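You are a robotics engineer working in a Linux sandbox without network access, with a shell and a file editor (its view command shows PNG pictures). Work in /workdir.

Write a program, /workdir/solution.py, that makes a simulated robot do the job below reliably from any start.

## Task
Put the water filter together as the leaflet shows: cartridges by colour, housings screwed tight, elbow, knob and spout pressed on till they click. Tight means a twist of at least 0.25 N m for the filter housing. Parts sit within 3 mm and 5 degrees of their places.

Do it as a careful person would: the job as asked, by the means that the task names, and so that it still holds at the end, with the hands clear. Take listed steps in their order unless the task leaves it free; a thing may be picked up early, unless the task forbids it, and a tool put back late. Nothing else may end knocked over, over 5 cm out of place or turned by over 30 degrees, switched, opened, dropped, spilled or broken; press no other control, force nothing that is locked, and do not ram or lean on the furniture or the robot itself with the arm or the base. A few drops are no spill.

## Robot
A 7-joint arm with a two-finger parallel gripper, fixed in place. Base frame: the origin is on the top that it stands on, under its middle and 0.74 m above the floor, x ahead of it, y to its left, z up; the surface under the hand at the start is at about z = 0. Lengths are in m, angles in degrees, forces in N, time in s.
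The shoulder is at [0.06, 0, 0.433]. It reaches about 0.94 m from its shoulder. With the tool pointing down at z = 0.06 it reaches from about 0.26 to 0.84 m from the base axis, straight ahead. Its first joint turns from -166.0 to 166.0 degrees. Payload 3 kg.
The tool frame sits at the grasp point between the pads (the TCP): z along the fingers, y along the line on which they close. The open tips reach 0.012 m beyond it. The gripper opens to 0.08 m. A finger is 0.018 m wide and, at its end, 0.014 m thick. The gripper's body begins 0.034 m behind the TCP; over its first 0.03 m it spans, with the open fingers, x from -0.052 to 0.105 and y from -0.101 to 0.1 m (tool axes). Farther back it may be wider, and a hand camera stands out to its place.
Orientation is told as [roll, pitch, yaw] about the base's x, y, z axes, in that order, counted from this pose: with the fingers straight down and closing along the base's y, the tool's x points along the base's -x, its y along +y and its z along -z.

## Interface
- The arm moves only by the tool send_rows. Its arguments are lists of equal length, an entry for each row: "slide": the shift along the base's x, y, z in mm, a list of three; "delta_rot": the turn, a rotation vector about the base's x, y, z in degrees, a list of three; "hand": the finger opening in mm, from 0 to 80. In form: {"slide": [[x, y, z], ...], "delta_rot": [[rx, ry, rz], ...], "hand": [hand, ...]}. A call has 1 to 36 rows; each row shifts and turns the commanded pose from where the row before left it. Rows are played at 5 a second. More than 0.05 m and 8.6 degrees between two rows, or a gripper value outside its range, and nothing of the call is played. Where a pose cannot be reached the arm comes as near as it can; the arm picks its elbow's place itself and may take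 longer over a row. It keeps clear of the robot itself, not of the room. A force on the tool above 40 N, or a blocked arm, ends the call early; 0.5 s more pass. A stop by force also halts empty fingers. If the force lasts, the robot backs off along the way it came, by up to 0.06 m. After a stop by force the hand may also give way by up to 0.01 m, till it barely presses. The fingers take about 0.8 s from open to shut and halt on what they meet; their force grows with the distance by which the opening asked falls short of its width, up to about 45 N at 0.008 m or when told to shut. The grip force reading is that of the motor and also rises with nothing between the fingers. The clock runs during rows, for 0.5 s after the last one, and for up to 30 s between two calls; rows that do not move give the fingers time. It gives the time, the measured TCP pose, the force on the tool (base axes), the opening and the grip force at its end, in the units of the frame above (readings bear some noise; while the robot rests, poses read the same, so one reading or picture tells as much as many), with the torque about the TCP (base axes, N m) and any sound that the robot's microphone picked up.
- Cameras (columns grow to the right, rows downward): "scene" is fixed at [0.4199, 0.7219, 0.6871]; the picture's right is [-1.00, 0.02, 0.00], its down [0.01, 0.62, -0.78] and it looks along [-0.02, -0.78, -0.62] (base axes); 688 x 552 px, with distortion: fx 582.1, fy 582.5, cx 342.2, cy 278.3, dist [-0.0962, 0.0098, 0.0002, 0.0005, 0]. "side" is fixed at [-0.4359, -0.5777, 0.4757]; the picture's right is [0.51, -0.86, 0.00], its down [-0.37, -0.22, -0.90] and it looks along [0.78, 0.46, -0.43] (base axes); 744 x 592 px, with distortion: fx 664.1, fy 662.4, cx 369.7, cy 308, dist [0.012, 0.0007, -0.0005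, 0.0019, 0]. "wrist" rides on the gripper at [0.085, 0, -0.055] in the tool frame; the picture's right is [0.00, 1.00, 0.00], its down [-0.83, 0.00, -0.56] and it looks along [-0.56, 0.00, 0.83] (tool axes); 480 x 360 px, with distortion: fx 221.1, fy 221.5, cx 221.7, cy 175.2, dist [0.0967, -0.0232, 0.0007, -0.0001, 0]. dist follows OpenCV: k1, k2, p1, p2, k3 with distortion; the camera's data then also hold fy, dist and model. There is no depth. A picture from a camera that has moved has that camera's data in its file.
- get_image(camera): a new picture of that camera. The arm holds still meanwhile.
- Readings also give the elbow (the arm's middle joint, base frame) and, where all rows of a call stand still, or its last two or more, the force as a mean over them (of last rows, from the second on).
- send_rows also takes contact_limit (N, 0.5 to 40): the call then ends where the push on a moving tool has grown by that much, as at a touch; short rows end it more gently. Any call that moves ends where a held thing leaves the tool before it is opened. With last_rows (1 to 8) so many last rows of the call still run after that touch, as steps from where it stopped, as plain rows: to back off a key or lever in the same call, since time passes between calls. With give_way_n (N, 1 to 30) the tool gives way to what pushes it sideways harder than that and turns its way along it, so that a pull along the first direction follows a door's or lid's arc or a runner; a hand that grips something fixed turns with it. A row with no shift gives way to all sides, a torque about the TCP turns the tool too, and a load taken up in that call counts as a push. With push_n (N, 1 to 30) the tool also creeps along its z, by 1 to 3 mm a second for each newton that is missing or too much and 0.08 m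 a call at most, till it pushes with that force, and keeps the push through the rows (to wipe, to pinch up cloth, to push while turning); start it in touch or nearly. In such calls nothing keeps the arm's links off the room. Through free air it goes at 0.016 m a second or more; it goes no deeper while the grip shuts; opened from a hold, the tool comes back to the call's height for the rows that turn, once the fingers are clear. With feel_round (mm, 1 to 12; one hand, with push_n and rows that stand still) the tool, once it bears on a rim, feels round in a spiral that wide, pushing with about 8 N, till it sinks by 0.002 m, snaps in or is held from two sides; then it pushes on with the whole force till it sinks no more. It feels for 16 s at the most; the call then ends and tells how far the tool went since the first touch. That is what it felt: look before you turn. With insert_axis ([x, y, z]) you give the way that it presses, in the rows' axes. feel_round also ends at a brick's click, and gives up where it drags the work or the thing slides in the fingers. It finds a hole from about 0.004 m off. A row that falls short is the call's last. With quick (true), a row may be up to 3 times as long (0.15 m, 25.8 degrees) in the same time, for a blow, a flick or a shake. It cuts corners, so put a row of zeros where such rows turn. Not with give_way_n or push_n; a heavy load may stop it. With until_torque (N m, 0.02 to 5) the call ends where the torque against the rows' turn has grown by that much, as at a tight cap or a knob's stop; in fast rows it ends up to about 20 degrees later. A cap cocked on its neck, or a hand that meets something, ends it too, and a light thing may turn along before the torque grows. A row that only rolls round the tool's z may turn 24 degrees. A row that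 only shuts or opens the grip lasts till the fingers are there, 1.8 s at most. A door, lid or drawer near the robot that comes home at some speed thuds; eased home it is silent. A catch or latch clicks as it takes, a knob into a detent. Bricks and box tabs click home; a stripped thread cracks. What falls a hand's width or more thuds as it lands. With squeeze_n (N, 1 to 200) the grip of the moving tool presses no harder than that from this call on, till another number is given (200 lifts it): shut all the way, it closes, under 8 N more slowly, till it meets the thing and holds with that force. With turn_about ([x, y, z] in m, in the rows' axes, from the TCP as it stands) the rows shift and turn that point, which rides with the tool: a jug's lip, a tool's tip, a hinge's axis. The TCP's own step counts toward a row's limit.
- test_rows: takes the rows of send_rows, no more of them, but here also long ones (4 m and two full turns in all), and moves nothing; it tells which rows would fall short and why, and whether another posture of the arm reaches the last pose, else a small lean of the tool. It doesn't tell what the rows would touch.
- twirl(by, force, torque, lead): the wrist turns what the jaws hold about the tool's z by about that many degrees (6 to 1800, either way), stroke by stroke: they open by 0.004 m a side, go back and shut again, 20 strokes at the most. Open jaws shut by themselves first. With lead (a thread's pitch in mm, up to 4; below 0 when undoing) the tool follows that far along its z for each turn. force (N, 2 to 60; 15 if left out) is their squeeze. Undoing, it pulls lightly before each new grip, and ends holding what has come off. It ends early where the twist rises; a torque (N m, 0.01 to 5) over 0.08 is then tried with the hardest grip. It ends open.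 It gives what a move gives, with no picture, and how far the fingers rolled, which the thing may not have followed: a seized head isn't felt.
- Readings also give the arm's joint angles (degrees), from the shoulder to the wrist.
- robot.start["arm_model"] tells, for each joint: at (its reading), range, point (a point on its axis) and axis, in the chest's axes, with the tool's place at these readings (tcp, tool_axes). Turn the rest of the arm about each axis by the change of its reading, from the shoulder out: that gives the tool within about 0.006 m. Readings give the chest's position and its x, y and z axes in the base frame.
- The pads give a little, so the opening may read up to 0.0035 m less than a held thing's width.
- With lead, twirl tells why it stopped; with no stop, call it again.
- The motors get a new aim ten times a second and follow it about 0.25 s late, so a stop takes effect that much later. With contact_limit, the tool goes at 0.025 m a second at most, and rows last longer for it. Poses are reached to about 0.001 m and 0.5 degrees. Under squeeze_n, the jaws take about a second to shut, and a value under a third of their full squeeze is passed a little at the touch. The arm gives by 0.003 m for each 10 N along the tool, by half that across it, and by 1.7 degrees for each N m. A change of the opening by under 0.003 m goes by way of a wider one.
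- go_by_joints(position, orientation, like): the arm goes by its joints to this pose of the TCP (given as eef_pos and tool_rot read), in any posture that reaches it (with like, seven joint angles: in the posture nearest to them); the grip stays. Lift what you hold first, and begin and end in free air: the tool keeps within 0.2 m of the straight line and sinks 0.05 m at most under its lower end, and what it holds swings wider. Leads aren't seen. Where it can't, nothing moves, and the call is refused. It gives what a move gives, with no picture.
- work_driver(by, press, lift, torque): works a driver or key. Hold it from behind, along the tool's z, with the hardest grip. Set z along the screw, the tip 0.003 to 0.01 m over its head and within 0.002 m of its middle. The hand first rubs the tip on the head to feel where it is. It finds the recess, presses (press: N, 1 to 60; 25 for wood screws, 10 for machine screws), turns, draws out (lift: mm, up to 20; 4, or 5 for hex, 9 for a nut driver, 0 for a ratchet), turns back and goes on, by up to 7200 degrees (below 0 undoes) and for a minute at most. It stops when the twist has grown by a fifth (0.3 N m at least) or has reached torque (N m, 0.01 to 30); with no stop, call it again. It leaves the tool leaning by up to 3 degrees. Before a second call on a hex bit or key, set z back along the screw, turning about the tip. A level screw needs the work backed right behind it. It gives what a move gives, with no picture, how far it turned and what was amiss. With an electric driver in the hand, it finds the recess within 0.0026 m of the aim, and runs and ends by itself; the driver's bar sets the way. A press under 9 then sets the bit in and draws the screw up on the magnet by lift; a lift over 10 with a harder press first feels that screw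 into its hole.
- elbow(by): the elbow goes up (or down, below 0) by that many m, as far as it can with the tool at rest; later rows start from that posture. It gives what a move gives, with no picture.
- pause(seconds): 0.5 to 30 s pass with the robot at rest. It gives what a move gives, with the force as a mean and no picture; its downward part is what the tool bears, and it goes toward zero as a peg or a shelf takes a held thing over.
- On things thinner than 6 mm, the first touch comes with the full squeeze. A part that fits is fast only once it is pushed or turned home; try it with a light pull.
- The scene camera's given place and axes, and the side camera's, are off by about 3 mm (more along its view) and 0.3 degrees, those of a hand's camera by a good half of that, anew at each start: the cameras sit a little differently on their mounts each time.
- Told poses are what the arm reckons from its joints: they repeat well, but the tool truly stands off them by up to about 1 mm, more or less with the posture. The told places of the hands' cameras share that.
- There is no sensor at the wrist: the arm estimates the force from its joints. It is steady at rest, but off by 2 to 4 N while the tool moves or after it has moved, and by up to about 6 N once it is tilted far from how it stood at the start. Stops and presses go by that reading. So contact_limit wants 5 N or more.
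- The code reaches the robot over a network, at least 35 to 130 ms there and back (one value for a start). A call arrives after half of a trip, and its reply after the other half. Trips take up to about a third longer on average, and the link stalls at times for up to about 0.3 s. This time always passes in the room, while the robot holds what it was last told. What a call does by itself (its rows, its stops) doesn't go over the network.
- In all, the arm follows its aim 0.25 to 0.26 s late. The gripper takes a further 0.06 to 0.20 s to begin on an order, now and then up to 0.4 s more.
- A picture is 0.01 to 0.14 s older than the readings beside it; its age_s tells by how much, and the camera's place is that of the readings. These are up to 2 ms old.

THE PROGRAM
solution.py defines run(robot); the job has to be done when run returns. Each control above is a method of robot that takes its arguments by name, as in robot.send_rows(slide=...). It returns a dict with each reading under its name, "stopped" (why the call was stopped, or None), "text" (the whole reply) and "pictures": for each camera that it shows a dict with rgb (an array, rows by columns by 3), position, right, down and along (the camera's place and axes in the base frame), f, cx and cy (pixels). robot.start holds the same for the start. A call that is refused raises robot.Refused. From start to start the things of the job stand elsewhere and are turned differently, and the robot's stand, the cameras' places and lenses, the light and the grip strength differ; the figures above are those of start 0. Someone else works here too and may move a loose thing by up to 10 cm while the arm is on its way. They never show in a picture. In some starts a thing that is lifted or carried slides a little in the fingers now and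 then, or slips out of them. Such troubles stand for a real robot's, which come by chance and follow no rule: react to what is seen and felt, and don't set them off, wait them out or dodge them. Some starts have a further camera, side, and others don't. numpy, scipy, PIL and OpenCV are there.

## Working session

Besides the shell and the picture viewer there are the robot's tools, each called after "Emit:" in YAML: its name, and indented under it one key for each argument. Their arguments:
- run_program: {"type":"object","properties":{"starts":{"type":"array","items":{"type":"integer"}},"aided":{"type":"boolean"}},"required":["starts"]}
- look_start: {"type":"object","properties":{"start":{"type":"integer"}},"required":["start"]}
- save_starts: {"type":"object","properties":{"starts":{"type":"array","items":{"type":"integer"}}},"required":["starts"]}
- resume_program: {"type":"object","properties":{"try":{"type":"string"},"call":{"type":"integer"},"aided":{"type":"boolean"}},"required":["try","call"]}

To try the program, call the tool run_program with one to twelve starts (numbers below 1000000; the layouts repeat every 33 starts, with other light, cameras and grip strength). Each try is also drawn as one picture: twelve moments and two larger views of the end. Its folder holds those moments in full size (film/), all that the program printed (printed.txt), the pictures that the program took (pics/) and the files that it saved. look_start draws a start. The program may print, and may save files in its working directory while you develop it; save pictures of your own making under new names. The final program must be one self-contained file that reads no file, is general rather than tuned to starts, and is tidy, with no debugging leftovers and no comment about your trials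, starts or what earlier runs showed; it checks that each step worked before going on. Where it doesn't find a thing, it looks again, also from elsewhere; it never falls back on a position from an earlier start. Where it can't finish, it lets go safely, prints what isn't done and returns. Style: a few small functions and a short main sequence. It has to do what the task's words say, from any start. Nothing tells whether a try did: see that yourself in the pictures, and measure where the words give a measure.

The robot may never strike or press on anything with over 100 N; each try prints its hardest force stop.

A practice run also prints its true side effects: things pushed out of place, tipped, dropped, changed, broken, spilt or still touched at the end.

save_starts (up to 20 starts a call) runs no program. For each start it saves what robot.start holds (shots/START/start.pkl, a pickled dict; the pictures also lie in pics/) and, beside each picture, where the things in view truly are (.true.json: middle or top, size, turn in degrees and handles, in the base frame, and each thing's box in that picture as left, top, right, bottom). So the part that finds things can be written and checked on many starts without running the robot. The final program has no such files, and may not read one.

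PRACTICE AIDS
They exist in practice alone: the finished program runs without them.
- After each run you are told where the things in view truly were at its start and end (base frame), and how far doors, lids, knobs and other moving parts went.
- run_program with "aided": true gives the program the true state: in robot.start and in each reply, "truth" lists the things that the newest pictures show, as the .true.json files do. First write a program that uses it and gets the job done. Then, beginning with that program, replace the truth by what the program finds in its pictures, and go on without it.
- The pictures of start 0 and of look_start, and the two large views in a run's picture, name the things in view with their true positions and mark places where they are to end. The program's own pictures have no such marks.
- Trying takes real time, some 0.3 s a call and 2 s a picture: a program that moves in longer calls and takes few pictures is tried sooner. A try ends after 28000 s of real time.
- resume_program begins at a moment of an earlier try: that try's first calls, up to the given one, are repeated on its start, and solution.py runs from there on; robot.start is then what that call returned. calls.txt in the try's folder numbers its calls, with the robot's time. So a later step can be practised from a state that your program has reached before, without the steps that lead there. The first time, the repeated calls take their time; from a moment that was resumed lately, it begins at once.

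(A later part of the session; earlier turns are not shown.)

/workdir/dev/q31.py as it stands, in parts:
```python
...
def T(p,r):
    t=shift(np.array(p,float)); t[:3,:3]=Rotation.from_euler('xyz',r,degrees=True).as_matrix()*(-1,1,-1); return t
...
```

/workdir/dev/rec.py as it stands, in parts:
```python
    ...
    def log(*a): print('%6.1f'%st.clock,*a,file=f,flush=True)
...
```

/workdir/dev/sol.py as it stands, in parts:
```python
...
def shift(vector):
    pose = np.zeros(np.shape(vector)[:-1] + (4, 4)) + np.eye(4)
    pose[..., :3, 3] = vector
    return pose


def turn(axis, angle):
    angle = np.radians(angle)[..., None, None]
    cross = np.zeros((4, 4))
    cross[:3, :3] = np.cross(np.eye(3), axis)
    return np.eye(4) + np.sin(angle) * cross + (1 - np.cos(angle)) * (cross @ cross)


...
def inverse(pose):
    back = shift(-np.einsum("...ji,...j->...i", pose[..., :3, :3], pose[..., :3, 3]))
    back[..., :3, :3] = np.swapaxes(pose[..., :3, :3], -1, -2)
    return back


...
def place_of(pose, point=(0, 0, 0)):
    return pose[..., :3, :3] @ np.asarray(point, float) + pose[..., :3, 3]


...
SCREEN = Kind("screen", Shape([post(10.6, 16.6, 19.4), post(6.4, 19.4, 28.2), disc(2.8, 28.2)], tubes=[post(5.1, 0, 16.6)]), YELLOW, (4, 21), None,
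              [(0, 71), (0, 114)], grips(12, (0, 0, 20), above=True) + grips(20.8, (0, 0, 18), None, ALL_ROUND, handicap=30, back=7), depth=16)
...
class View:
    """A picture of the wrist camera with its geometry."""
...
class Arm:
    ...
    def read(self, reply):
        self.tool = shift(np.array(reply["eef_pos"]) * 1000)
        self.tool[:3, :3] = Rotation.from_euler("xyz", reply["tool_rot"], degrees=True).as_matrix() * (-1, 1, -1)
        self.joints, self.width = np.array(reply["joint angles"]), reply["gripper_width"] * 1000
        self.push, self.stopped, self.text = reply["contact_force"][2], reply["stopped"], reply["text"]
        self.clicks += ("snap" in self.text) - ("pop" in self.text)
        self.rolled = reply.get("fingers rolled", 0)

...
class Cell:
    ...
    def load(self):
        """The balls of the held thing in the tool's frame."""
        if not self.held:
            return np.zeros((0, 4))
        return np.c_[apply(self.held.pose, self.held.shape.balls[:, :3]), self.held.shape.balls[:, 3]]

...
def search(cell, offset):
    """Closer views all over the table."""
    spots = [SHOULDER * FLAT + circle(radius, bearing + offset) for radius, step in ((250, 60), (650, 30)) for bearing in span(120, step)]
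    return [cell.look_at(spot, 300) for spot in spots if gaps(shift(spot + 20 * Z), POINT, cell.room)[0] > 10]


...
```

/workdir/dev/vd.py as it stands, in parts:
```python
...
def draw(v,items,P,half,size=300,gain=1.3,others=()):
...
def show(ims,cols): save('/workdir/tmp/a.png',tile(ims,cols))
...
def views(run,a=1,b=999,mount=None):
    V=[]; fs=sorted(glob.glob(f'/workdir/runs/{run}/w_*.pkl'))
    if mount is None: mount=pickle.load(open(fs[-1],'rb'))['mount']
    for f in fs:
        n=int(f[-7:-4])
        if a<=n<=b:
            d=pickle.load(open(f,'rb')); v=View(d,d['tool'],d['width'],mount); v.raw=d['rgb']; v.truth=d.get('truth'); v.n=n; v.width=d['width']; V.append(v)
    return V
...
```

```bash
cd /workdir/dev; cat q31.py | head -20; cat > q39.py <<'E'
from vd import *
v=views('027_start155',203,203)[0]
print([t for t in v.truth if 'spout' in t['name']])
E
OMP_NUM_THREADS=1 timeout 100 python3 q39.py; cd ../runs; grep -l "pick  <spout" */log.txt | wc -l; grep -l "pick  <spout" */log.txt | cut -d/ -f1 | tr '\n' ' '; ls 027_start155 | head -30; du -sh .
```

```text
from vd import *
def T(p,r):
    t=shift(np.array(p,float)); t[:3,:3]=Rotation.from_euler('xyz',r,degrees=True).as_matrix()*(-1,1,-1); return t
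def near(c,J,label):
    f,t=forearm_and_tool(J)
    for th in c.things():
        if th.kind is COLUMN: continue
        g=gaps(f,ARM_BALLS,[th],-999); h=gaps(t,HAND_BALLS,[th],-999)
        if min(g.min(),h.min())<40: print(label,th.kind.name,place_of(th.pose).round(),'arm',g.round(),'hand',h.min().round(),HAND_BALLS[h.argmin()])
    print(' wrist',place_of(f,(-82,0,384)).round(),'elbow',place_of(f).round(),J.round())
if __name__=='__main__':
    for run,nm,p,r,roll in (('026_start135','fit_05',(397.1,376.4,51.2),(0,45,138),-43),('026_start138','fit_01',(287,42.1,30.3),(1,9,-18),None),('026_start141','fit_04',(381,-328.4,19.3),(0,-20,-25),None)):
        c=state(run,nm); t=T(p,r)
        J=joints_for(t,roll) if roll is not None else postures(t[None,None])[1][0,0]
        near(c,J,run)
[{'name': 'swan neck spout', 'centre': [0.323, -0.113, 0.157], 'size': [0.019, 0.088, 0.174], 'yaw': -134.0, 'tilt': 1, 'foot_top_z': [0.069, 0.244]}]
36
017_start1 021_start67 021_start68 021_start80 023_start101 023_start110 023_start113 023_start115 023_start126 025_start102 025_start104 025_start108 025_start109 025_start111 025_start119 025_start120 025_start122 025_start128 025_start129 025_start131 025_start132 026_start136 026_start138 026_start140 026_start142 026_start146 027_start148 027_start149 027_start150 027_start152 027_start153 027_start154 027_start155 027_start156 027_start157 027_start158 calls.txt
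film
film.png
fit_01.pkl
fit_02.pkl
fit_03.pkl
fit_04.pkl
fit_05.pkl
fit_06.pkl
fit_07.pkl
fit_08.pkl
fit_09.pkl
fit_10.pkl
fit_11.pkl
fit_12.pkl
fit_13.pkl
fit_14.pkl
fit_15.pkl
log.txt
pics
printed.txt
solution.py
survey_88.pkl
w_001.pkl
w_002.pkl
w_003.pkl
w_004.pkl
w_005.pkl
w_006.pkl
w_007.pkl
13G	.
```

```bash
cd /workdir/dev; cat > q40.py <<'E'
from vd import *
from q31 import T
data=[]
for f in sorted(glob.glob('/workdir/runs/02[3-7]*/log.txt')):
    run=f.split('/')[-2]; L=open(f).read().split('\n')
    k=next((i for i,l in enumerate(L) if '>> pick  <spout' in l),None)
    if k is None: continue
    m=re.search(r'<spout (\S+) (\S+) (\S+) lean (\S+) yaw (\S+)',L[k]); x,y,z,ln,yaw=map(float,m.groups())
    g=[l for l in L[k-8:k] if 'send 0.0 0.0 0.0' in l][-1]
    a=re.search(r'\| p (\S+) (\S+) (\S+) r (\S+) (\S+) (\S+)',g); a=list(map(float,a.groups()))
    ns=[];helds=[]
    for i in range(k,len(L)):
        l=L[i]
        if 'TROUBLE' in l or '>> set_in' in l: break
        if ' view ' in l: n=int(l.split()[-1])
        if l.split()[1:2]==['held']: ns.append(n); helds.append(list(map(float,l.split()[2:5])))
    if not ns: continue
    V=[v for v in views(run,ns[0],ns[-1]) if v.n in ns]
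    tool=T(a[:3],a[3:])
    taken=inverse(tool)@shift((x,y,z))@turn(Z,yaw)
    recs=[]
    for v,h in zip(V,helds):
        t=next((t for t in v.truth or () if 'spout' in t['name']),None)
        d=pickle.load(open(f'/workdir/runs/{run}/w_{v.n:03d}.pkl','rb'))
        recs.append(dict(d=d,n=v.n,held=h,t=t))
    data.append(dict(run=run,taken=taken,recs=recs,ok='TROUBLE' not in l))
    print(run,'ok' if data[-1]['ok'] else 'FAIL','taken',place_of(taken).round(1),'ln',ln,[ (r['held'][0],r['held'][2],r['t'] and r['t']['tilt']) for r in recs])
pickle.dump(data,open('/workdir/tmp/spouts.pkl','wb'))
E
OMP_NUM_THREADS=1 timeout 300 python3 q40.py
```

```text
023_start101 ok taken [ 61.    0.2 131.3] ln 2.0 [(58.8, 130.8, 1), (57.3, 131.5, 1)]
023_start113 ok taken [-24.1  -1.2 142.8] ln 2.1 [(-23.0, 143.1, 1), (-23.3, 143.1, 1)]
023_start115 ok taken [ 59.8  -0.6 131.8] ln 1.5 [(62.1, 132.9, 1), (62.5, 132.8, 1)]
023_start126 ok taken [ 48.5   1.4 135.5] ln 1.7 [(49.8, 134.9, 1), (49.7, 136.1, 1)]
025_start102 ok taken [ 26.4   0.3 143. ] ln 2.3 [(21.7, 143.7, 0), (20.9, 145.0, 2), (23.3, 145.7, 2)]
025_start104 ok taken [ 48.5  -0.7 136.1] ln 2.0 [(49.2, 136.8, 1), (48.7, 136.6, 1)]
025_start108 ok taken [ 39.   -1.7 139.9] ln 2.2 [(39.9, 142.9, 1), (37.3, 145.8, 1), (38.6, 145.4, 1), (37.9, 145.5, 1), (36.7, 144.7, 0), (40.2, 143.7, 1), (34.6, 146.3, 1)]
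025_start109 ok taken [ 10.9  -0.4 144.2] ln 1.2 [(13.9, 144.2, 1), (13.0, 144.3, 1)]
025_start111 FAIL taken [ 49.8   0.2 136.8] ln 2.1 [(47.3, 138.5, 0), (43.1, 138.7, 2), (39.8, 141.6, 3), (43.1, 144.2, 4), (37.7, 145.7, 3), (41.0, 146.1, 4), (34.0, 148.0, 3)]
025_start119 ok taken [ -1.5   1.2 145.4] ln 1.5 [(1.7, 146.5, 1), (2.5, 147.5, 0)]
025_start120 FAIL taken [ 13.5   0.1 145. ] ln 2.2 [(11.1, 145.1, 1), (-1.9, 144.5, 1)]
025_start122 ok taken [ 25.1   1.1 143.2] ln 1.9 [(26.3, 143.1, 1), (22.6, 143.8, 0)]
025_start128 ok taken [ 25.7   0.9 143.2] ln 1.8 [(28.3, 144.0, 1), (26.4, 145.6, 1)]
025_start129 ok taken [ 24.4  -0.5 142.8] ln 1.7 [(22.7, 142.9, 1), (24.0, 140.4, 2)]
025_start131 ok taken [ 37.7  -0.3 140.3] ln 1.8 [(39.3, 140.2, 1), (37.1, 142.9, 1)]
025_start132 ok taken [ 49.9  -0.  136.6] ln 2.0 [(50.1, 136.6, 0), (52.6, 135.9, 0)]
026_start136 ok taken [ 25.6   0.1 142.7] ln 2.3 [(26.7, 143.2, 1), (27.2, 142.8, 1)]
026_start138 ok taken [-11.    0.8 144.7] ln 1.8 [(-9.9, 147.9, 1), (-7.3, 144.0, 1)]
026_start140 ok taken [ 49.9   1.2 136.5] ln 2.0 [(48.8, 136.4, 1), (48.8, 136.4, 1)]
026_start142 ok taken [ 14.8  -0.7 144.4] ln 1.4 [(13.4, 144.4, 1), (12.8, 145.3, 2)]
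026_start146 ok taken [-10.6  -1.2 144.6] ln 2.2 [(-7.9, 144.8, 0), (-7.7, 144.7, 1)]
027_start148 ok taken [ 59.9   0.5 130.9] ln 1.9 [(61.0, 128.5, 1), (59.9, 130.8, 0)]
027_start149 ok taken [ 13.4   0.  145. ] ln 1.9 [(14.6, 145.3, 1), (12.5, 144.7, 0)]
027_start150 ok taken [ 26.5   0.5 142.6] ln 1.4 [(27.7, 142.7, 2), (27.7, 142.8, 1)]
027_start152 ok taken [  1.1   0.3 145.2] ln 1.8 [(3.6, 145.0, 1), (3.5, 145.1, 0)]
027_start153 ok taken [ 14.9   1.7 144.2] ln 1.5 [(16.4, 144.4, 1), (12.2, 144.2, 1), (17.4, 143.1, 2)]
027_start154 FAIL taken [-10.    0.6 144.7] ln 1.5 [(-10.3, 145.8, 1), (-14.0, 144.2, 1), (-13.6, 143.4, 2), (-8.8, 144.8, 12)]
027_start155 FAIL taken [ 48.9   0.6 136.4] ln 1.7 [(62.5, 137.3, 5), (54.8, 134.1, 1), (54.7, 134.0, 3), (49.5, 135.8, 5)]
027_start156 ok taken [ 13.3   0.9 144.1] ln 1.9 [(13.3, 144.3, 1), (12.3, 144.0, 1)]
027_start157 ok taken [ 14.   -1.1 144.2] ln 2.1 [(17.1, 144.1, 1), (15.1, 144.4, 1)]
027_start158 ok taken [  3.1   1.  144.6] ln 1.8 [(3.2, 144.8, 1), (3.0, 144.9, 1)]
```

```bash
cd /workdir/dev; cat > q41.py <<'E'
from vd import *
data=pickle.load(open('/workdir/tmp/spouts.pkl','rb'))
def mk(r):
    d=r['d']; v=View(d,d['tool'],d['width'],d['mount']); v.raw=d['rgb']; v.told=inverse(v.tool)@v.told; return v
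if __name__=='__main__':
    ims=[]
    for e in data[::2]:
        for r in e['recs'][:2]:
            v=mk(r); P=place_of(e['taken'],(0,0,22))
            ims.append(draw(v,[],P,30,220,1.5))
    show(ims,8)
E
OMP_NUM_THREADS=1 timeout 300 python3 q41.py
```

```text
(no output)
```

View /workdir/tmp/a.png

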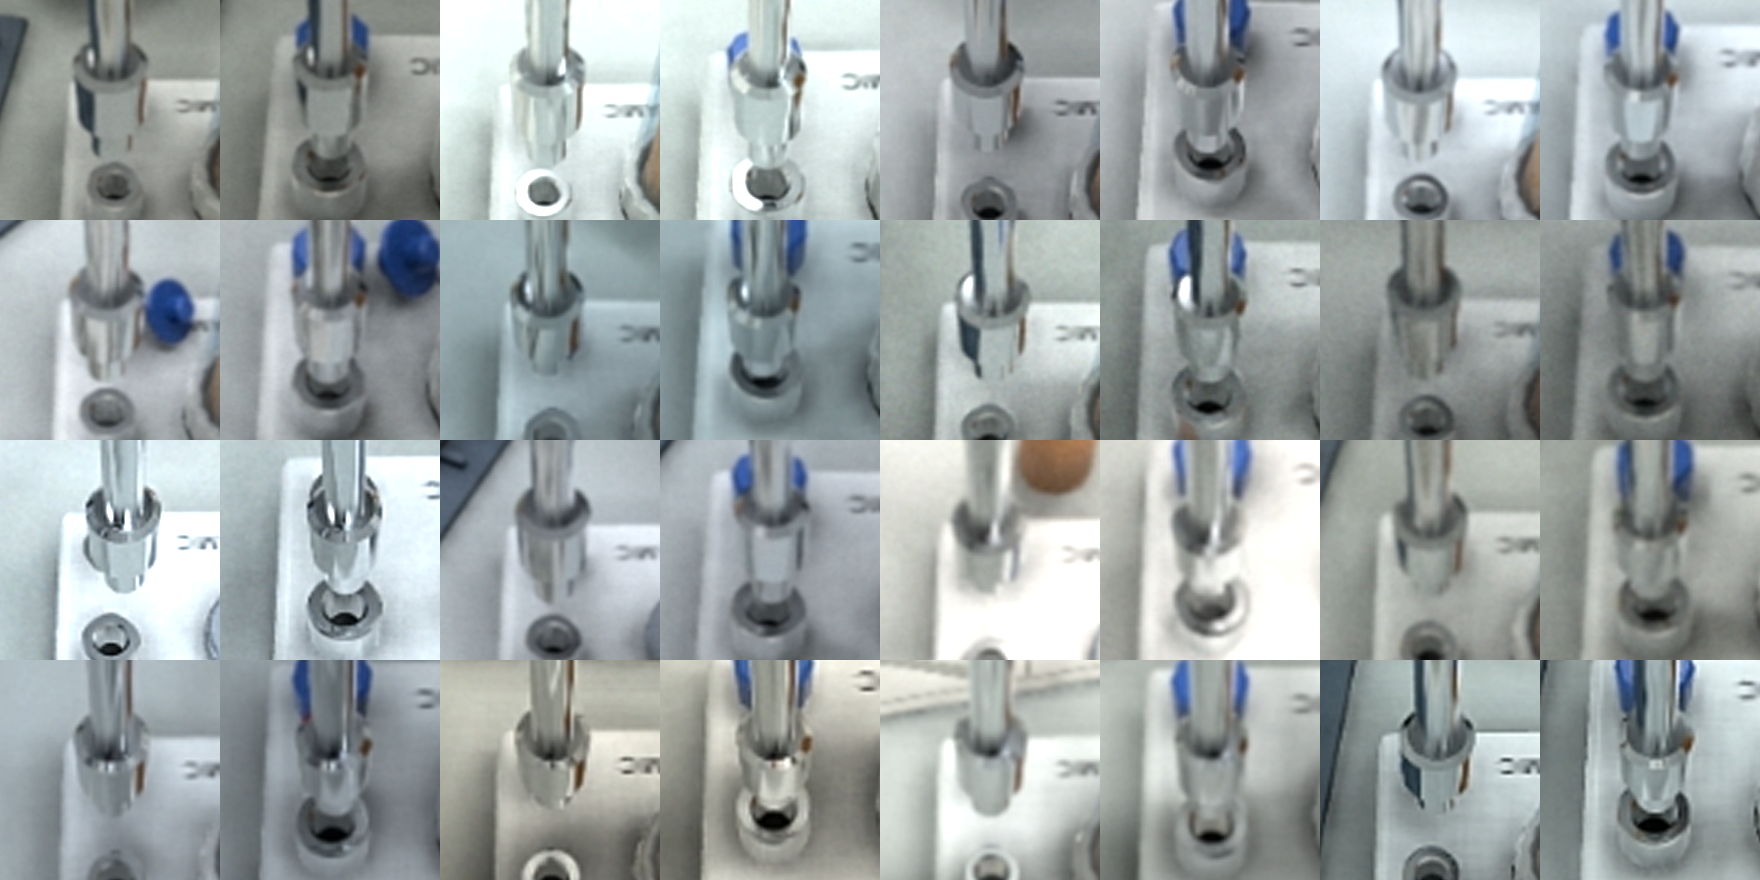

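```bash
cd /workdir/runs; n=$(grep -n "choose  screen" 027_start147/log.txt | head -1 | cut -d: -f1); sed -n "$n,+75p" 027_start147/log.txt | cut -c1-190; grep -n "choose  screen" -B3 027_start147/log.txt | cut -c1-600 | head -5
```

```text
1144.1 >> choose  screen -150.0 12.0 37.5 lean 0.0 yaw 0.0  -> <screen 126.1 -269.1 8.0 lean 0.0 yaw 10.9 L0.74> (0s)
1148.4 #626 go_b dq 7 | p 438.7 -288.3 326.9 r 2 -1 123 F 1 1 0 w 80.0
1150.5 #627 go_b dq 4 | p 100.8 -415.9 493.2 r -0 0 66 F 3 0 0 w 80.0
1152.8 #628 go_b dq 6 | p 175.7 -406.6 291.5 r -12 -12 50 F 0 1 1 w 80.0
1154.3 #629 go_b dq 2 | p 88.3 -282.5 138.6 r -0 -4 20 F 0 -0 1 w 80.0
1154.3 #630 view 153
1156.5 #631 go_b dq 7 | p 175.6 -407.5 291.6 r -13 -12 52 F 0 1 0 w 80.0
1158.1 #632 go_b dq 5 | p 101.0 -416.2 493.3 r -0 -0 68 F 4 -0 2 w 80.0
1159.9 #633 go_b dq 2 | p 105.3 -384.8 164.4 r 0 -18 80 F 2 0 2 w 80.0
1159.9 #634 view 154
1159.9 >> scrutinise  <screen 126.1 -269.1 8.0 lean 0.0 yaw 10.9 L0.74> -> <screen 126.0 -269.4 8.0 lean 0.0 yaw -4.5 L0.56>  (3s)
1159.9 >> is_seated  <screen 126.0 -269.4 8.0 lean 0.0 yaw -4.5 L0.74> -150.0 12.0 37.5 lean 0.0 yaw 0.0 -> False (0s)
1159.9 >> plan_grip  <screen 126.0 -269.4 8.0 lean 0.0 yaw -4.5 L0.74>  -> -1.0 -1.1 35.3 lean 30.0 yaw 50.0 12 -110.3 18.7 18.5 155.1 26.9 32.6 -163.0 (2s)
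1164.2 #635 send 0.0 0.0 0.0 n1 | p 105.4 -384.7 164.4 r 0 -18 80 F 2 0 2 w 23.2
1166.0 #636 go_b dq 1 | p 95.3 -300.7 116.8 r 0 -30 45 F 2 -1 1 w 23.2
1166.0 #638 view 155
1167.3 #639 send 20.8 21.3 -52.0 n3 | p 115.9 -279.8 65.3 r 0 -30 46 F -0 1 2 w 23.2
1167.3 #640 view 156
1169.4 #641 send 9.0 9.3 -22.2 n7 | p 124.9 -270.9 43.3 r -0 -30 46 F 1 -1 3 w 23.2
1170.4 #642 send 0.0 0.0 0.0 n1 | p 124.9 -270.9 42.5 r -0 -30 46 F 2 -1 2 w 12.0
1171.5 #643 send 0.0 0.0 28.0 n3 | p 124.9 -270.3 69.8 r -0 -30 46 F 2 0 -1 w 12.0
1173.3 #644 send -24.6 -25.8 61.2 n6 | p 99.8 -295.8 131.8 r -0 -30 46 F 2 1 2 w 12.0
1173.3 >> pick  <screen 126.0 -269.4 7.8 lean 0.0 yaw -4.5 L0.74> -1.0 -1.1 35.3 lean 30.0 yaw 50.0 12 -110.3 18.7 18.5 155.1 26.9 32.6 -163.0  ->  (1s)
1176.1 #645 go_b dq 1 | p 118.1 -284.1 335.8 r -5 -31 56 F 1 1 -1 w 12.0
1177.8 #646 go_b dq 2 | p 261.0 -290.4 269.9 r -3 -30 93 F 0 1 0 w 12.0
1179.5 #647 go_b dq 0 | p 405.9 -200.7 160.5 r -0 -30 131 F 2 2 2 w 12.0
1179.5 #649 view 157
1179.5 >> refit_base   ->  (0s)
1179.5    base 419.1 -27.4 -0.0 lean 0.0 yaw 80.3
1179.5 >> refit_held   ->  (0s)
1179.5    held 18.6 0.0 29.3 lean 406.9 -201.7 125.8 lean 5.2 yaw 80.3
1181.2 #650 send -22.6 26.2 -60.4 n4 | p 383.5 -174.7 100.6 r 0 -35 130 F 2 1 2 w 12.0
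1181.2 #651 view 158
1181.2 >> refit_base   ->  (0s)
1181.2    base 418.6 -26.9 -0.0 lean 0.0 yaw 80.3
1181.2 >> refit_held   ->  (0s)
1181.2    held 15.6 -0.2 30.4 lean 380.3 -171.0 66.7 lean 5.4 yaw 80.2
1182.1 #652 send -1.1 0.6 -6.0 n1 | p 382.3 -174.6 94.9 r 0 -30 131 F 4 2 1 w 12.0
1183.3 #653 send 0.1 0.5 -4.3 n3 | p 382.3 -173.6 90.1 r 0 -30 131 F 4 1 2 w 12.0
1184.9 #654 send 0.0 -0.5 -19.5 n10 | p 382.9 -174.1 85.7 r 0 -30 131 F 4 -1 3 w 12.0 stopped in row 5: F changed by as much as was asked; the commanded pose now lies on the row's line, as f
1185.8 #655 send 0.0 0.0 12.0 n1 | p 381.8 -173.7 97.4 r 0 -30 131 F 2 -0 1 w 12.0
1185.8 #656 view 159
1185.8 >> refit_base   ->  (0s)
1185.8    base 418.9 -27.1 -0.0 lean 0.0 yaw 80.2
1185.8 >> refit_held   ->  (0s)
1185.8    held 18.6 -0.1 29.3 lean 382.9 -174.8 62.7 lean 5.4 yaw 80.7
1186.8 #657 send 0.9 -0.5 -4.2 n1 | p 382.5 -174.5 93.8 r -0 -35 130 F 1 1 2 w 12.0
1188.0 #658 send 0.2 0.2 -4.6 n3 | p 382.7 -174.6 89.2 r -0 -35 130 F 0 0 3 w 12.0
1189.5 #659 send -0.1 0.3 -18.1 n10 | p 383.7 -174.5 87.2 r -0 -35 130 F 3 -1 3 w 12.0 stopped in row 5: F changed by as much as was asked; the commanded pose now lies on the row's line, as 
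1190.3 #660 send 0.0 0.0 12.0 n1 | p 382.7 -173.7 98.9 r -0 -35 130 F 2 -1 1 w 12.0
1191.1 #661 send 1.5 -2.3 -4.7 n1 | p 384.6 -176.3 94.5 r 0 -36 131 F 1 0 3 w 12.0
1192.2 #662 send -0.2 0.3 -4.3 n3 | p 384.8 -176.4 90.2 r 0 -36 131 F 2 0 2 w 12.0
1194.0 #663 send -0.4 0.4 -19.1 n10 | p 386.0 -176.9 86.2 r 0 -36 131 F 3 -0 4 w 12.0 stopped in row 6: F changed by as much as was asked; the commanded pose now lies on the row's line, as f
1194.8 #664 send 0.0 0.0 12.0 n1 | p 383.7 -175.8 97.2 r 0 -36 131 F 2 0 -1 w 12.0
1195.5 #665 send -2.5 3.3 -4.0 n1 | p 382.2 -172.7 93.9 r -0 -35 130 F 2 0 0 w 12.0
1196.7 #666 send -1.1 0.2 -4.7 n3 | p 380.1 -172.9 88.9 r -0 -35 130 F 3 0 2 w 12.0
1198.1 #667 send 1.0 0.4 -17.8 n9 | p 380.8 -173.1 86.8 r -0 -35 130 F 3 0 2 w 12.0 stopped in row 4: F changed by as much as was asked; the commanded pose now lies on the row's line, as far
1198.9 #668 send 0.0 0.0 12.0 n1 | p 380.4 -172.2 98.7 r -0 -35 130 F 3 1 -0 w 12.0
1199.7 #669 send 3.9 -0.7 -4.9 n1 | p 385.1 -173.1 93.8 r 0 -35 131 F 1 1 1 w 12.0
1200.8 #670 send -0.9 0.5 -4.0 n3 | p 383.6 -172.9 90.5 r 0 -35 131 F 0 2 2 w 12.0
1202.5 #671 send 0.6 0.3 -19.4 n10 | p 384.2 -172.9 86.2 r 0 -35 131 F 1 1 2 w 12.0 stopped in row 6: F changed by as much as was asked; the commanded pose now lies on the row's line, as far
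1203.3 #672 send 0.0 0.0 12.0 n1 | p 384.2 -172.7 98.1 r 0 -35 131 F 3 1 1 w 12.0
1204.0 #673 send -3.0 -2.8 -4.9 n1 | p 380.9 -175.1 93.3 r 0 -36 130 F 3 2 2 w 12.0
1205.2 #674 send 0.6 -0.5 -4.1 n3 | p 381.6 -175.9 89.5 r 0 -36 130 F 2 1 3 w 12.0
1207.0 #675 send -0.2 0.4 -18.4 n10 | p 382.0 -176.7 84.4 r 0 -36 130 F 2 0 1 w 12.0 stopped in row 6: F changed by as much as was asked; the commanded pose now lies on the row's line, as fa
1207.8 #676 send 0.0 0.0 12.0 n1 | p 381.6 -175.6 96.5 r 0 -36 130 F 3 0 -0 w 12.0
1208.6 #677 send 4.1 -2.1 -5.1 n1 | p 386.0 -178.4 91.9 r -0 -35 130 F 4 1 1 w 12.0
1209.7 #678 send -0.4 0.6 -4.5 n3 | p 385.9 -177.3 87.1 r -0 -35 131 F 4 1 2 w 12.0
1211.7 #679 send -0.3 -0.5 -16.0 n8 | p 387.9 -180.6 81.0 r -0 -35 131 F 3 -1 1 w 11.6 stopped in row 7: F changed by as much as was asked; the commanded pose now lies on the row's line, as 
1212.4 #680 send 0.0 0.0 12.0 n1 | p 387.5 -180.4 93.0 r -0 -35 131 F 4 0 -0 w 11.6
1213.2 #681 send -7.8 9.7 -5.0 n1 | p 380.6 -170.7 88.8 r -0 -35 131 F 2 -0 1 w 11.6
1214.4 #682 send -1.0 -0.1 -4.8 n3 | p 379.5 -171.1 83.3 r -0 -35 131 F 2 0 2 w 11.6
1216.5 #683 send 0.2 0.3 -12.2 n7 | p 379.8 -171.5 76.3 r -0 -35 131 F 3 1 3 w 11.6 stopped in row 7: F changed by as much as was asked; the commanded pose now lies on the row's line, as far
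1217.3 #684 send 0.0 0.0 12.0 n1 | p 378.9 -170.7 88.2 r -0 -35 131 F 2 1 1 w 11.6
1217.3 #685 view 160
1217.3 >> refit_base   ->  (0s)
935-1144.1    base 418.8 -27.2 -0.0 lean 0.0 yaw 80.3
936-1144.1 >> follow_base  ->  (2s)
937-1144.1 >> tighten  ->  (3s)
938:1144.1 >> choose  screen -150.0 12.0 37.5 lean 0.0 yaw 0.0  -> <screen 126.1 -269.1 8.0 lean 0.0 yaw 10.9 L0.74> (0s)
--
```

```bash
cd /workdir/runs; sed -n "1013,1200p" 027_start147/log.txt | grep -E ">>|TROUBLE|held|view|w 0\.|w -" | cut -c1-170 | head -50; cd ../dev; cat > q42.py <<'E'
from vd import *
ims=[]
for v in views('027_start147',157,162):
    t=[(np.array(t['centre'])*1000,t['tilt'],t['foot_top_z']) for t in v.truth if 'screen' in t['name']]
    print(v.n,place_of(v.tool),t)
    ims.append(draw(v,[],place_of(v.tool,(15,0,25)),45,300,1.4))
show(ims,6)
E
OMP_NUM_THREADS=1 timeout 100 python3 q42.py
```

```text
1217.3 >> refit_base   ->  (0s)
1217.3 >> refit_held   ->  (0s)
1217.3    held 15.8 -0.2 30.7 lean 375.9 -166.9 54.0 lean 5.0 yaw 80.5
1229.2 >> lower   False ->  (1s)
1231.9 >> set_in  -150.0 12.0 37.5 lean 0.0 yaw 0.0 -> <screen 380.2 -171.6 41.1 lean 0.1 yaw 80.5 L0.00> (2s)
1235.7 #701 view 161
1238.2 #703 view 162
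1238.2 >> refit_base   ->  (0s)
1238.2 >> scrutinise  <screen 380.2 -171.6 41.1 lean 0.1 yaw 80.5 L0.00> -> <screen 380.5 -174.3 37.1 lean 0.1 yaw 82.8 L-0.23>  (2s)
1238.2 TROUBLE the screen is not where it was
1240.2 >> back_off  ->  (0s)
1242.3 #707 view 163
1245.3 #709 view 164
1247.6 #711 view 165
1251.8 #713 view 166
1254.9 #715 view 167
1254.9 >> refit_base   ->  (0s)
1254.9 >> scrutinise  <screen 380.2 -171.6 41.1 lean 0.1 yaw 80.5 L0.45> -> <screen 378.9 -175.4 38.1 lean 0.1 yaw 75.4 L-0.26>  (2s)
1257.3 #717 view 168
1260.8 #720 view 169
1260.8 >> refit_base   ->  (0s)
1260.8 >> scrutinise  <screen 360.4 -152.6 49.5 lean 66.0 yaw -224.0 L0.40> -> <screen 360.8 -152.2 48.5 lean 66.0 yaw -222.5 L0.41>  (2s)
1260.8 >> find_parts   380.2 -171.6 0.0 200  True ->  (5s)
1260.8       <elbow 7.2 -323.3 0.1 lean 0.0 yaw -239.7 L0.80>
1260.8       <screen 360.8 -152.2 48.5 lean 66.0 yaw -222.5 L0.41>
1260.8 >> find_again  <screen 380.2 -171.6 41.1 lean 0.1 yaw 80.5 L0.00> ->  (7s)
1260.8 >> choose  screen -150.0 12.0 37.5 lean 0.0 yaw 0.0  -> <screen 360.8 -152.2 48.5 lean 66.0 yaw -222.5 L0.41> (0s)
1264.7 #723 view 170
1268.2 #726 view 171
1268.2 >> refit_base   ->  (0s)
1268.2 >> scrutinise  <screen 360.8 -152.2 48.5 lean 66.0 yaw -222.5 L0.41> -> <screen 361.1 -152.0 48.5 lean 66.0 yaw -222.5 L0.43>  (2s)
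1268.2 >> is_seated  <screen 361.1 -152.0 48.5 lean 66.0 yaw -222.5 L0.41> -150.0 12.0 37.5 lean 0.0 yaw 0.0 -> False (0s)
1268.2 >> plan_grip  <screen 361.1 -152.0 48.5 lean 66.0 yaw -222.5 L0.41>  ->  (1s)
1268.2 >> free_spot  <screen 361.1 -152.0 48.5 lean 66.0 yaw -222.5 L0.41>  -> 420.0 280.0 0.0 lean 0.0 yaw 0.0 (0s)
1268.2 >> plan_grip  <screen 361.1 -152.0 48.5 lean 66.0 yaw -222.5 L0.41>  ->  (1s)
1268.2 >> plan_grip  <screen 361.1 -152.0 48.5 lean 66.0 yaw -222.5 L0.41>  ->  (1s)
1268.2 >> plan_grip  <screen 361.1 -152.0 48.5 lean 66.0 yaw -222.5 L0.41>  ->  (1s)
1268.2 >> plan_grip  <screen 361.1 -152.0 48.5 lean 66.0 yaw -222.5 L0.41>  ->  (1s)
1268.2 >> plan_grip  <screen 361.1 -152.0 48.5 lean 66.0 yaw -222.5 L0.41>  ->  (1s)
1268.2 >> plan_grip  <screen 361.1 -152.0 48.5 lean 66.0 yaw -222.5 L0.41>  ->  (1s)
1268.2 >> plan_grip  <screen 361.1 -152.0 48.5 lean 66.0 yaw -222.5 L0.41>  ->  (1s)
1268.2 >> plan_grip  <screen 361.1 -152.0 48.5 lean 66.0 yaw -222.5 L0.41>   ->  (1s)
1268.2 TROUBLE there is no way to grip the screen
1278.9 >> back_off  ->  (0s)
1282.7 #731 view 172
1285.2 #733 view 173
1291.5 #736 view 174
1298.0 #738 view 175
1301.5 #741 view 176
1301.5 >> refit_base   ->  (0s)
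157 [ 405.9 -200.7  160.5] [(array([ 404., -199.,  140.]), 1, [0.126, 0.154])]
158 [ 383.5 -174.7  100.6] [(array([ 380., -171.,   81.]), 6, [0.065, 0.096])]
159 [ 381.8 -173.7   97.4] [(array([ 380., -172.,   77.]), 1, [0.063, 0.091])]
160 [ 378.9 -170.7   88.2] [(array([ 370., -161.,   73.]), 52, [0.053, 0.093])]
161 [ 387.5 -211.4  171.9] [(array([ 351., -143.,   44.]), 118, [0.024, 0.064])]
162 [ 348.8 -197.8  171.9] [(array([ 351., -143.,   44.]), 118, [0.024, 0.064])]
```

View /workdir/tmp/a.png

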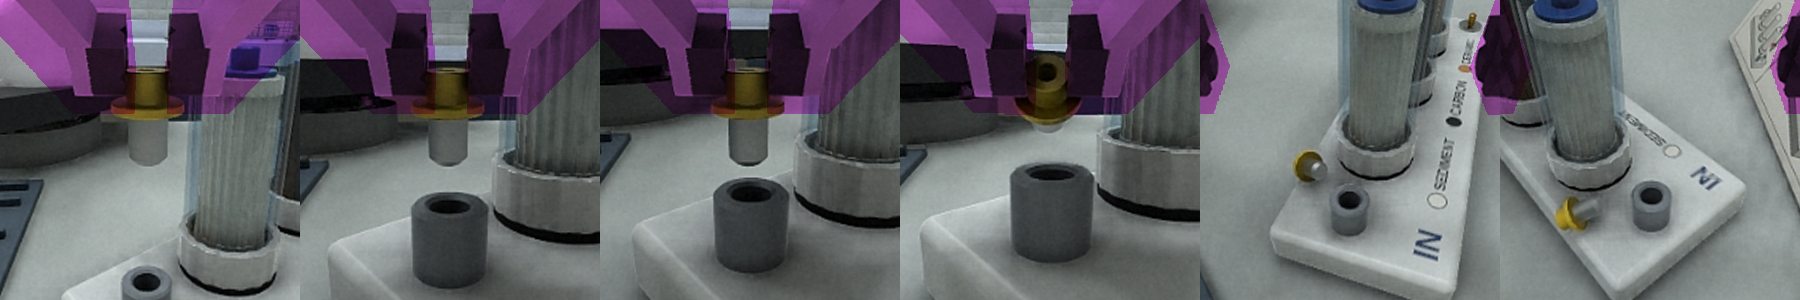

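```bash
cd /workdir/dev; cat > q43.py <<'E'
import glob,re,collections,sys
R=collections.defaultdict(list)
for f in sorted(glob.glob('/workdir/runs/%s*/log.txt'%(sys.argv[1] if len(sys.argv)>1 else '02[57]'))):
    run=f.split('/')[-2]; kind=None
    for l in open(f):
        m=re.search(r'>> pick  <([a-z ]+?) -?\d',l)
        if m: kind=m.group(1).split()[-1]; n=0; pitch=None
        if kind and 'stopped in row' in l: n+=1
        if kind and ' held ' in l and pitch is None: pitch=last
        m=re.search(r' r (\S+) (\S+) (\S+) F',l)
        if m: last=m.group(2)
        if kind and ('>> set_in' in l or 'TROUBLE' in l):
            R[kind].append((n,run[-3:],pitch,'T' if 'TROUBLE' in l else '')); kind=None
        if '>> set_down' in l: kind=None
for k,v in R.items():
    print(k,len(v),collections.Counter(x[0] for x in v).most_common()); print('    ',[' '.join(map(str,x)) for x in v if x[0]>1 or x[3]])
print([' '.join(map(str,x)) for x in R['screen']])
E
python3 q43.py
```

```text
seal 74 [(0, 48), (1, 25), (14, 1)]
     ['14 120 45 ', '0 149 None T', '0 153 None T']
cartridge 74 [(1, 46), (0, 26), (2, 1), (25, 1)]
     ['2 128 -5 ', '0 149 10 T', '25 151 5 T']
stopper 74 [(0, 52), (1, 22)]
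     ['0 104 0 T', '0 109 30 T', '0 111 -0 T']
housing 71 [(1, 52), (0, 18), (11, 1)]
     ['11 151 -10 T']
screen 23 [(0, 11), (1, 8), (6, 1), (5, 1), (11, 1), (2, 1)]
     ['6 104 -25 ', '5 119 -25 ', '11 147 -30 ', '2 152 -24 ']
elbow 29 [(1, 18), (0, 8), (4, 1), (2, 1), (3, 1)]
     ['1 119 -35 T', '0 120 -25 T', '0 120 55 T', '1 120 -50 T', '4 131 30 ', '1 148 50 T', '2 148 -40 T', '3 154 30 ']
knob 22 [(1, 14), (0, 6), (2, 2)]
     ['0 128 None T', '2 157 -15 ', '2 158 -10 ']
spout 22 [(0, 11), (1, 7), (5, 2), (6, 1), (22, 1)]
     ['5 108 -15 ', '5 111 -20 T', '1 120 -5 T', '6 154 5 T', '22 155 -20 T']
base 3 [(0, 2), (2, 1)]
     ['0 108 None T', '2 109 None T', '0 131 None T']
['0 102 -35 ', '6 104 -25 ', '0 108 -25 ', '0 109 -25 ', '1 111 -30 ', '5 119 -25 ', '1 120 -25 ', '0 122 15 ', '0 128 40 ', '1 129 -24 ', '1 131 -25 ', '0 132 -20 ', '11 147 -30 ', '0 148 60 ', '1 149 -30 ', '1 150 55 ', '2 152 -24 ', '0 153 -25 ', '1 154 -30 ', '0 155 15 ', '0 156 25 ', '0 157 -30 ', '1 158 -25 ']
```

```bash
cd /workdir/runs; for r in 025_start104 025_start119 027_start152 027_start149; do echo == $r; a=$(grep -n "pick  <screen" $r/log.txt | head -1 | cut -d: -f1); sed -n "$a,+70p" $r/log.txt | awk '/>> set_in/{print; exit} /held |base [0-9-]|stopped in|n(8|9|1[0-9]) /{print}' | sed 's/: F changed.*//' | cut -c1-130; done
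```

```text
== 025_start104
1199.0    base 243.9 374.6 -0.0 lean 0.0 yaw -83.8
1199.0 >> refit_held   ->  (0s)
1199.0    held 13.5 0.3 33.1 lean 258.9 545.7 128.7 lean 0.2 yaw 76.5
1201.0    base 243.8 374.5 -0.0 lean 0.0 yaw -84.2
1201.0 >> refit_held   ->  (0s)
1201.0    held 13.3 0.6 33.1 lean 240.1 525.6 65.3 lean 0.1 yaw 76.1
1205.1 #672 send -0.1 -0.2 -20.0 n11 | p 241.0 526.4 85.8 r -0 -25 -134 F -0 -1 0 w 11.7 stopped in row 6
1206.1    base 242.9 374.2 -0.0 lean 0.0 yaw -84.2
1206.1 >> refit_held   ->  (0s)
1206.1    held 12.6 0.7 33.0 lean 240.5 524.5 62.4 lean 1.1 yaw 75.6
1210.0 #677 send -0.1 0.0 -16.6 n9 | p 240.2 525.6 85.5 r 0 -24 -134 F 1 -1 2 w 11.7 stopped in row 5
1210.8    base 243.4 374.4 -0.0 lean 0.0 yaw -84.3
1210.8 >> refit_held   ->  (0s)
1210.8    held 12.8 0.9 33.2 lean 239.1 524.8 61.8 lean 0.3 yaw 76.2
1214.6 #682 send 0.7 -0.1 -16.8 n9 | p 242.6 526.8 86.7 r -0 -24 -134 F 2 1 1 w 11.7 stopped in row 5
1215.4    base 243.4 374.8 -0.0 lean 0.0 yaw -84.3
1215.4 >> refit_held   ->  (0s)
1215.4    held 13.0 0.9 33.4 lean 241.9 523.8 63.0 lean 0.4 yaw 75.7
1219.3 #687 send -0.5 0.3 -17.6 n9 | p 242.6 528.8 87.4 r -0 -24 -134 F 1 1 0 w 11.7 stopped in row 5
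1220.1    base 243.4 374.7 -0.0 lean 0.0 yaw -84.3
1220.1 >> refit_held   ->  (0s)
1220.1    held 13.0 0.9 33.4 lean 241.7 526.9 63.5 lean 0.1 yaw 75.7
1224.1 #692 send 0.1 -0.1 -17.7 n9 | p 240.5 528.1 86.7 r -0 -24 -134 F 1 -0 3 w 11.7 stopped in row 6
1224.9    base 243.3 374.4 -0.0 lean 0.0 yaw -84.2
1224.9 >> refit_held   ->  (0s)
1224.9    held 9.2 0.7 34.4 lean 236.1 523.6 62.5 lean 6.4 yaw 75.5
1229.0 #697 send 0.1 0.5 -17.1 n9 | p 239.8 525.5 85.3 r -0 -17 -134 F 0 0 3 w 11.7 stopped in row 6
1229.8    base 243.5 374.9 -0.0 lean 0.0 yaw -84.2
1229.8 >> refit_held   ->  (0s)
1229.8    held 9.1 0.5 34.6 lean 238.2 524.3 61.2 lean 0.7 yaw 76.1
== 025_start119
1178.0    base 325.5 245.1 0.7 lean 0.0 yaw -230.8
1178.0 >> refit_held   ->  (0s)
1178.0    held 13.2 -0.1 32.6 lean 439.6 120.0 130.1 lean 0.4 yaw 29.0
1179.8    base 325.9 244.6 0.7 lean 0.0 yaw -230.8
1179.8 >> refit_held   ->  (0s)
1179.8    held 13.5 -0.0 32.8 lean 411.0 121.4 65.9 lean 0.3 yaw 28.9
1183.4 #677 send 0.2 0.2 -19.9 n10 | p 412.6 120.4 86.3 r -0 -25 180 F -0 1 1 w 11.4 stopped in row 5
1184.1    base 326.2 244.6 0.7 lean 0.0 yaw -230.7
1184.1 >> refit_held   ->  (0s)
1184.1    held 13.5 0.2 32.6 lean 411.6 120.6 62.4 lean 0.4 yaw 29.4
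1187.6 #682 send -0.3 -0.4 -16.9 n9 | p 412.8 120.7 86.4 r -0 -25 180 F 0 2 2 w 11.4 stopped in row 5
1188.3    base 325.7 245.0 0.7 lean 0.0 yaw -231.0
1188.3 >> refit_held   ->  (0s)
1188.3    held 13.2 0.3 32.3 lean 411.9 120.9 63.4 lean 0.4 yaw 29.5
1191.8 #687 send -0.7 0.9 -16.5 n9 | p 413.7 121.0 87.1 r -0 -25 179 F -1 2 1 w 11.4 stopped in row 4
1192.6    base 326.0 244.5 0.7 lean 0.0 yaw -231.0
1192.6 >> refit_held   ->  (0s)
1192.6    held 13.0 0.4 33.0 lean 412.3 120.9 63.4 lean 0.6 yaw 28.9
1196.3 #692 send -0.2 0.0 -18.4 n10 | p 413.8 121.1 87.4 r -1 -24 179 F -4 0 5 w 11.4 stopped in row 5
1197.1    base 326.2 244.8 0.7 lean 0.0 yaw -230.9
1197.1 >> refit_held   ->  (0s)
1197.1    held 13.1 0.4 32.9 lean 412.3 121.8 63.4 lean 0.3 yaw 29.0
1200.8 #697 send -0.4 -0.7 -17.7 n9 | p 411.7 121.6 86.4 r -0 -24 179 F -2 -2 1 w 11.4 stopped in row 5
1201.6    base 326.3 244.4 0.7 lean 0.0 yaw -230.9
1201.6 >> refit_held   ->  (0s)
1201.6    held 13.4 0.6 33.0 lean 410.7 122.9 62.2 lean 0.6 yaw 29.0
1206.0 #702 send -0.5 -0.3 -16.7 n9 | p 411.1 120.4 73.4 r -0 -25 179 F 2 1 1 w 11.4
1208.5 >> set_in  -150.0 12.0 37.5 lean 0.0 yaw 0.0 -> <screen 409.5 120.1 36.5 lean 0.1 yaw 29.1 L0.00> (2s)
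== 027_start152
1207.4    base 328.6 239.6 0.1 lean 0.0 yaw -230.1
1207.4 >> refit_held   ->  (0s)
1207.4    held 13.5 0.1 32.1 lean 445.1 117.1 129.0 lean 0.3 yaw 39.9
1208.9    base 328.4 239.9 0.1 lean 0.0 yaw -230.1
1208.9 >> refit_held   ->  (0s)
1208.9    held 13.4 0.3 32.0 lean 415.2 116.6 65.6 lean 0.5 yaw 39.9
1212.7 #668 send -0.3 0.3 -20.8 n11 | p 416.5 117.1 84.9 r -0 -25 -180 F -0 0 -1 w 11.8 stopped in row 6
1213.5    base 328.3 240.3 0.1 lean 0.0 yaw -230.1
1213.5 >> refit_held   ->  (0s)
1213.5    held 13.4 0.1 32.0 lean 415.6 117.4 61.9 lean 0.3 yaw 39.8
1218.2 #673 send 0.8 -0.6 -16.5 n9 | p 416.2 116.8 72.4 r -0 -24 180 F -1 1 1 w 11.8 stopped in row 9
1220.7 >> set_in  -150.0 12.0 37.5 lean 0.0 yaw 0.0 -> <screen 416.0 116.1 37.6 lean 0.3 yaw 39.9 L0.00> (1s)
== 027_start149
1303.6    base 348.4 211.3 0.3 lean 0.0 yaw -76.9
1303.6 >> refit_held   ->  (0s)
1303.6    held 16.4 -0.8 30.6 lean 346.2 388.0 126.1 lean 0.2 yaw 43.3
1305.2    base 347.8 210.8 0.3 lean 0.0 yaw -77.0
1305.2 >> refit_held   ->  (0s)
1305.2    held 16.4 -0.8 30.6 lean 326.5 359.6 65.9 lean 0.3 yaw 43.1
1310.5 #736 send 0.2 -0.5 -20.4 n11 | p 327.0 360.3 74.4 r 1 -30 -127 F 1 -2 0 w 11.7 stopped in row 11
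1313.0 >> set_in  -150.0 12.0 37.5 lean 0.0 yaw 0.0 -> <screen 325.0 359.8 39.7 lean 0.4 yaw 43.1 L0.00> (1s)
```

```bash
cd /workdir/dev; cat > q44.py <<'E'
from vd import *
from q31 import T
import sys
def collect(name,pat='02[5-7]'):
  data=[]
  for f in sorted(glob.glob(f'/workdir/runs/{pat}*/log.txt')):
    run=f.split('/')[-2]; L=open(f).read().split('\n')
    for k in [i for i,l in enumerate(L) if '>> pick  <'+name in l]:
        m=re.search(r'<[a-z ]+ (-?\d\S+) (\S+) (\S+) lean (\S+) yaw (\S+)',L[k]); x,y,z,ln,yaw=map(float,m.groups())
        if ln>5: continue
        g=[l for l in L[k-8:k] if 'send 0.0 0.0 0.0' in l][-1]
        a=re.search(r'\| p (\S+) (\S+) (\S+) r (\S+) (\S+) (\S+)',g); a=list(map(float,a.groups()))
        ns=[];helds=[]
        for i in range(k,len(L)):
            l=L[i]
            if 'TROUBLE' in l or '>> set_' in l: break
            if ' view ' in l: n=int(l.split()[-1])
            if l.split()[1:2]==['held']: ns.append(n); helds.append(list(map(float,l.split()[2:5])))
        if not ns: continue
        taken=inverse(T(a[:3],a[3:]))@shift((x,y,z))@turn(Z,yaw); recs=[]
        for n,h in zip(ns,helds):
            d=pickle.load(open(f'/workdir/runs/{run}/w_{n:03d}.pkl','rb'))
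            recs.append(dict(d=d,n=n,held=h,t=next((t for t in d['truth'] or () if name in t['name']),None)))
        data.append(dict(run=run,taken=taken,recs=recs,ok='TROUBLE' not in l,pitch=a[4]))
  return data
def mk(r):
    d=r['d']; v=View(d,d['tool'],d['width'],d['mount']); v.raw=d['rgb']; v.told=inverse(v.tool)@v.told; return v
if __name__=='__main__':
    data=collect('screen'); pickle.dump(data,open('/workdir/tmp/screens.pkl','wb')); ims=[]
    for e in data:
        print(e['run'],e['pitch'],place_of(e['taken']).round(1),[(*r['held'],r['t'] and r['t']['tilt']) for r in e['recs'][:3]])
    for e in [e for e in data if e['pitch']<0][-10:]:
        v=mk(e['recs'][0]); ims.append(draw(v,[(SCREEN.shape,e['taken'])],place_of(e['taken'],(0,0,12)),19,340,1.5))
    show(ims,5)
E
OMP_NUM_THREADS=1 timeout 200 python3 q44.py
```

```text
025_start102 -35.0 [17.8 -0.2 30. ] [(17.8, -0.3, 29.9, 0), (17.5, -0.5, 29.8, 0)]
025_start104 -25.0 [13.2  0.4 32.7] [(13.5, 0.3, 33.1, 0), (13.3, 0.6, 33.1, 0), (12.6, 0.7, 33.0, 0)]
025_start108 -25.0 [13.7  0.5 32.9] [(13.1, 0.6, 32.3, 5), (12.2, 0.7, 32.6, 4)]
025_start109 -25.0 [13.1 -0.3 32.7] [(12.5, 0.2, 32.8, 1), (12.5, 0.6, 32.9, 2)]
025_start111 -30.0 [16.3 -0.7 32.4] [(17.5, -0.3, 33.4, 1), (16.8, -0.2, 33.2, 2)]
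025_start119 -25.0 [13.5 -0.3 32.7] [(13.2, -0.1, 32.6, 0), (13.5, -0.0, 32.8, 0), (13.5, 0.2, 32.6, 0)]
025_start120 -26.0 [14.2 -0.5 32.9] [(13.5, -0.5, 32.2, 4), (13.2, -0.7, 32.3, 4), (12.6, -0.6, 32.7, 4)]
025_start122 14.0 [-7.   0.4 33.3] [(-8.3, 1.1, 34.0, 1), (-8.4, 1.4, 34.1, 1)]
025_start128 40.0 [-21.9  -0.1  28.6] [(-25.8, -0.2, 33.2, 5), (-25.9, -0.2, 33.2, 5)]
025_start129 -25.0 [13.7  0.4 32.8] [(12.9, 0.6, 32.1, 0), (13.1, 0.7, 32.3, 1)]
025_start131 -25.0 [13.9  0.3 32.2] [(13.4, 0.4, 31.4, 0), (13.5, 0.4, 31.6, 0)]
025_start132 -20.0 [10.9 -0.4 33.2] [(10.5, -0.1, 33.3, 1), (10.2, 0.3, 34.0, 1)]
026_start144 0.0 [ 0.3 -0.3 32.9] [(-0.4, 0.1, 32.8, 0), (-0.5, 0.3, 32.9, 1)]
026_start146 0.0 [ 0.3 -0.3 32.2] [(-0.6, 0.0, 32.1, 0), (0.0, 0.0, 32.2, 1)]
027_start147 -30.0 [15.8  0.3 31. ] [(18.6, 0.0, 29.3, 1), (15.6, -0.2, 30.4, 6), (18.6, -0.1, 29.3, 1)]
027_start149 -30.0 [16.5 -0.5 30.8] [(16.4, -0.8, 30.6, 1), (16.4, -0.8, 30.6, 1)]
027_start150 55.0 [-26.9  -0.4  22.1] [(-25.6, -0.2, 23.5, 0), (-25.2, -0.0, 24.0, 3), (-25.2, -0.2, 24.1, 4)]
027_start152 -25.0 [13.5  0.  32.1] [(13.5, 0.1, 32.1, 1), (13.4, 0.3, 32.0, 0), (13.4, 0.1, 32.0, 1)]
027_start153 -25.0 [13.2 -0.7 32.1] [(13.1, -0.6, 31.7, 1), (13.0, -0.4, 31.5, 2)]
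027_start154 -30.0 [16.8  0.6 31.1] [(16.9, 0.4, 31.3, 0), (16.8, -0.1, 31.1, 0)]
027_start155 15.0 [-8.  -0.1 33.4] [(-8.8, 0.0, 33.2, 0), (-8.9, 0.1, 33.3, 1)]
027_start156 25.0 [-12.9   0.2  32.1] [(-15.5, 0.4, 33.0, 1), (-13.5, 0.6, 32.8, 3)]
027_start157 -30.0 [16.5  1.  31.5] [(16.3, 1.0, 31.4, 0), (16.3, 0.7, 31.4, 0)]
027_start158 -25.0 [13.8  0.3 32.4] [(13.8, 0.5, 32.6, 0), (13.8, 0.5, 32.6, 0), (13.8, 0.5, 32.5, 0)]
```

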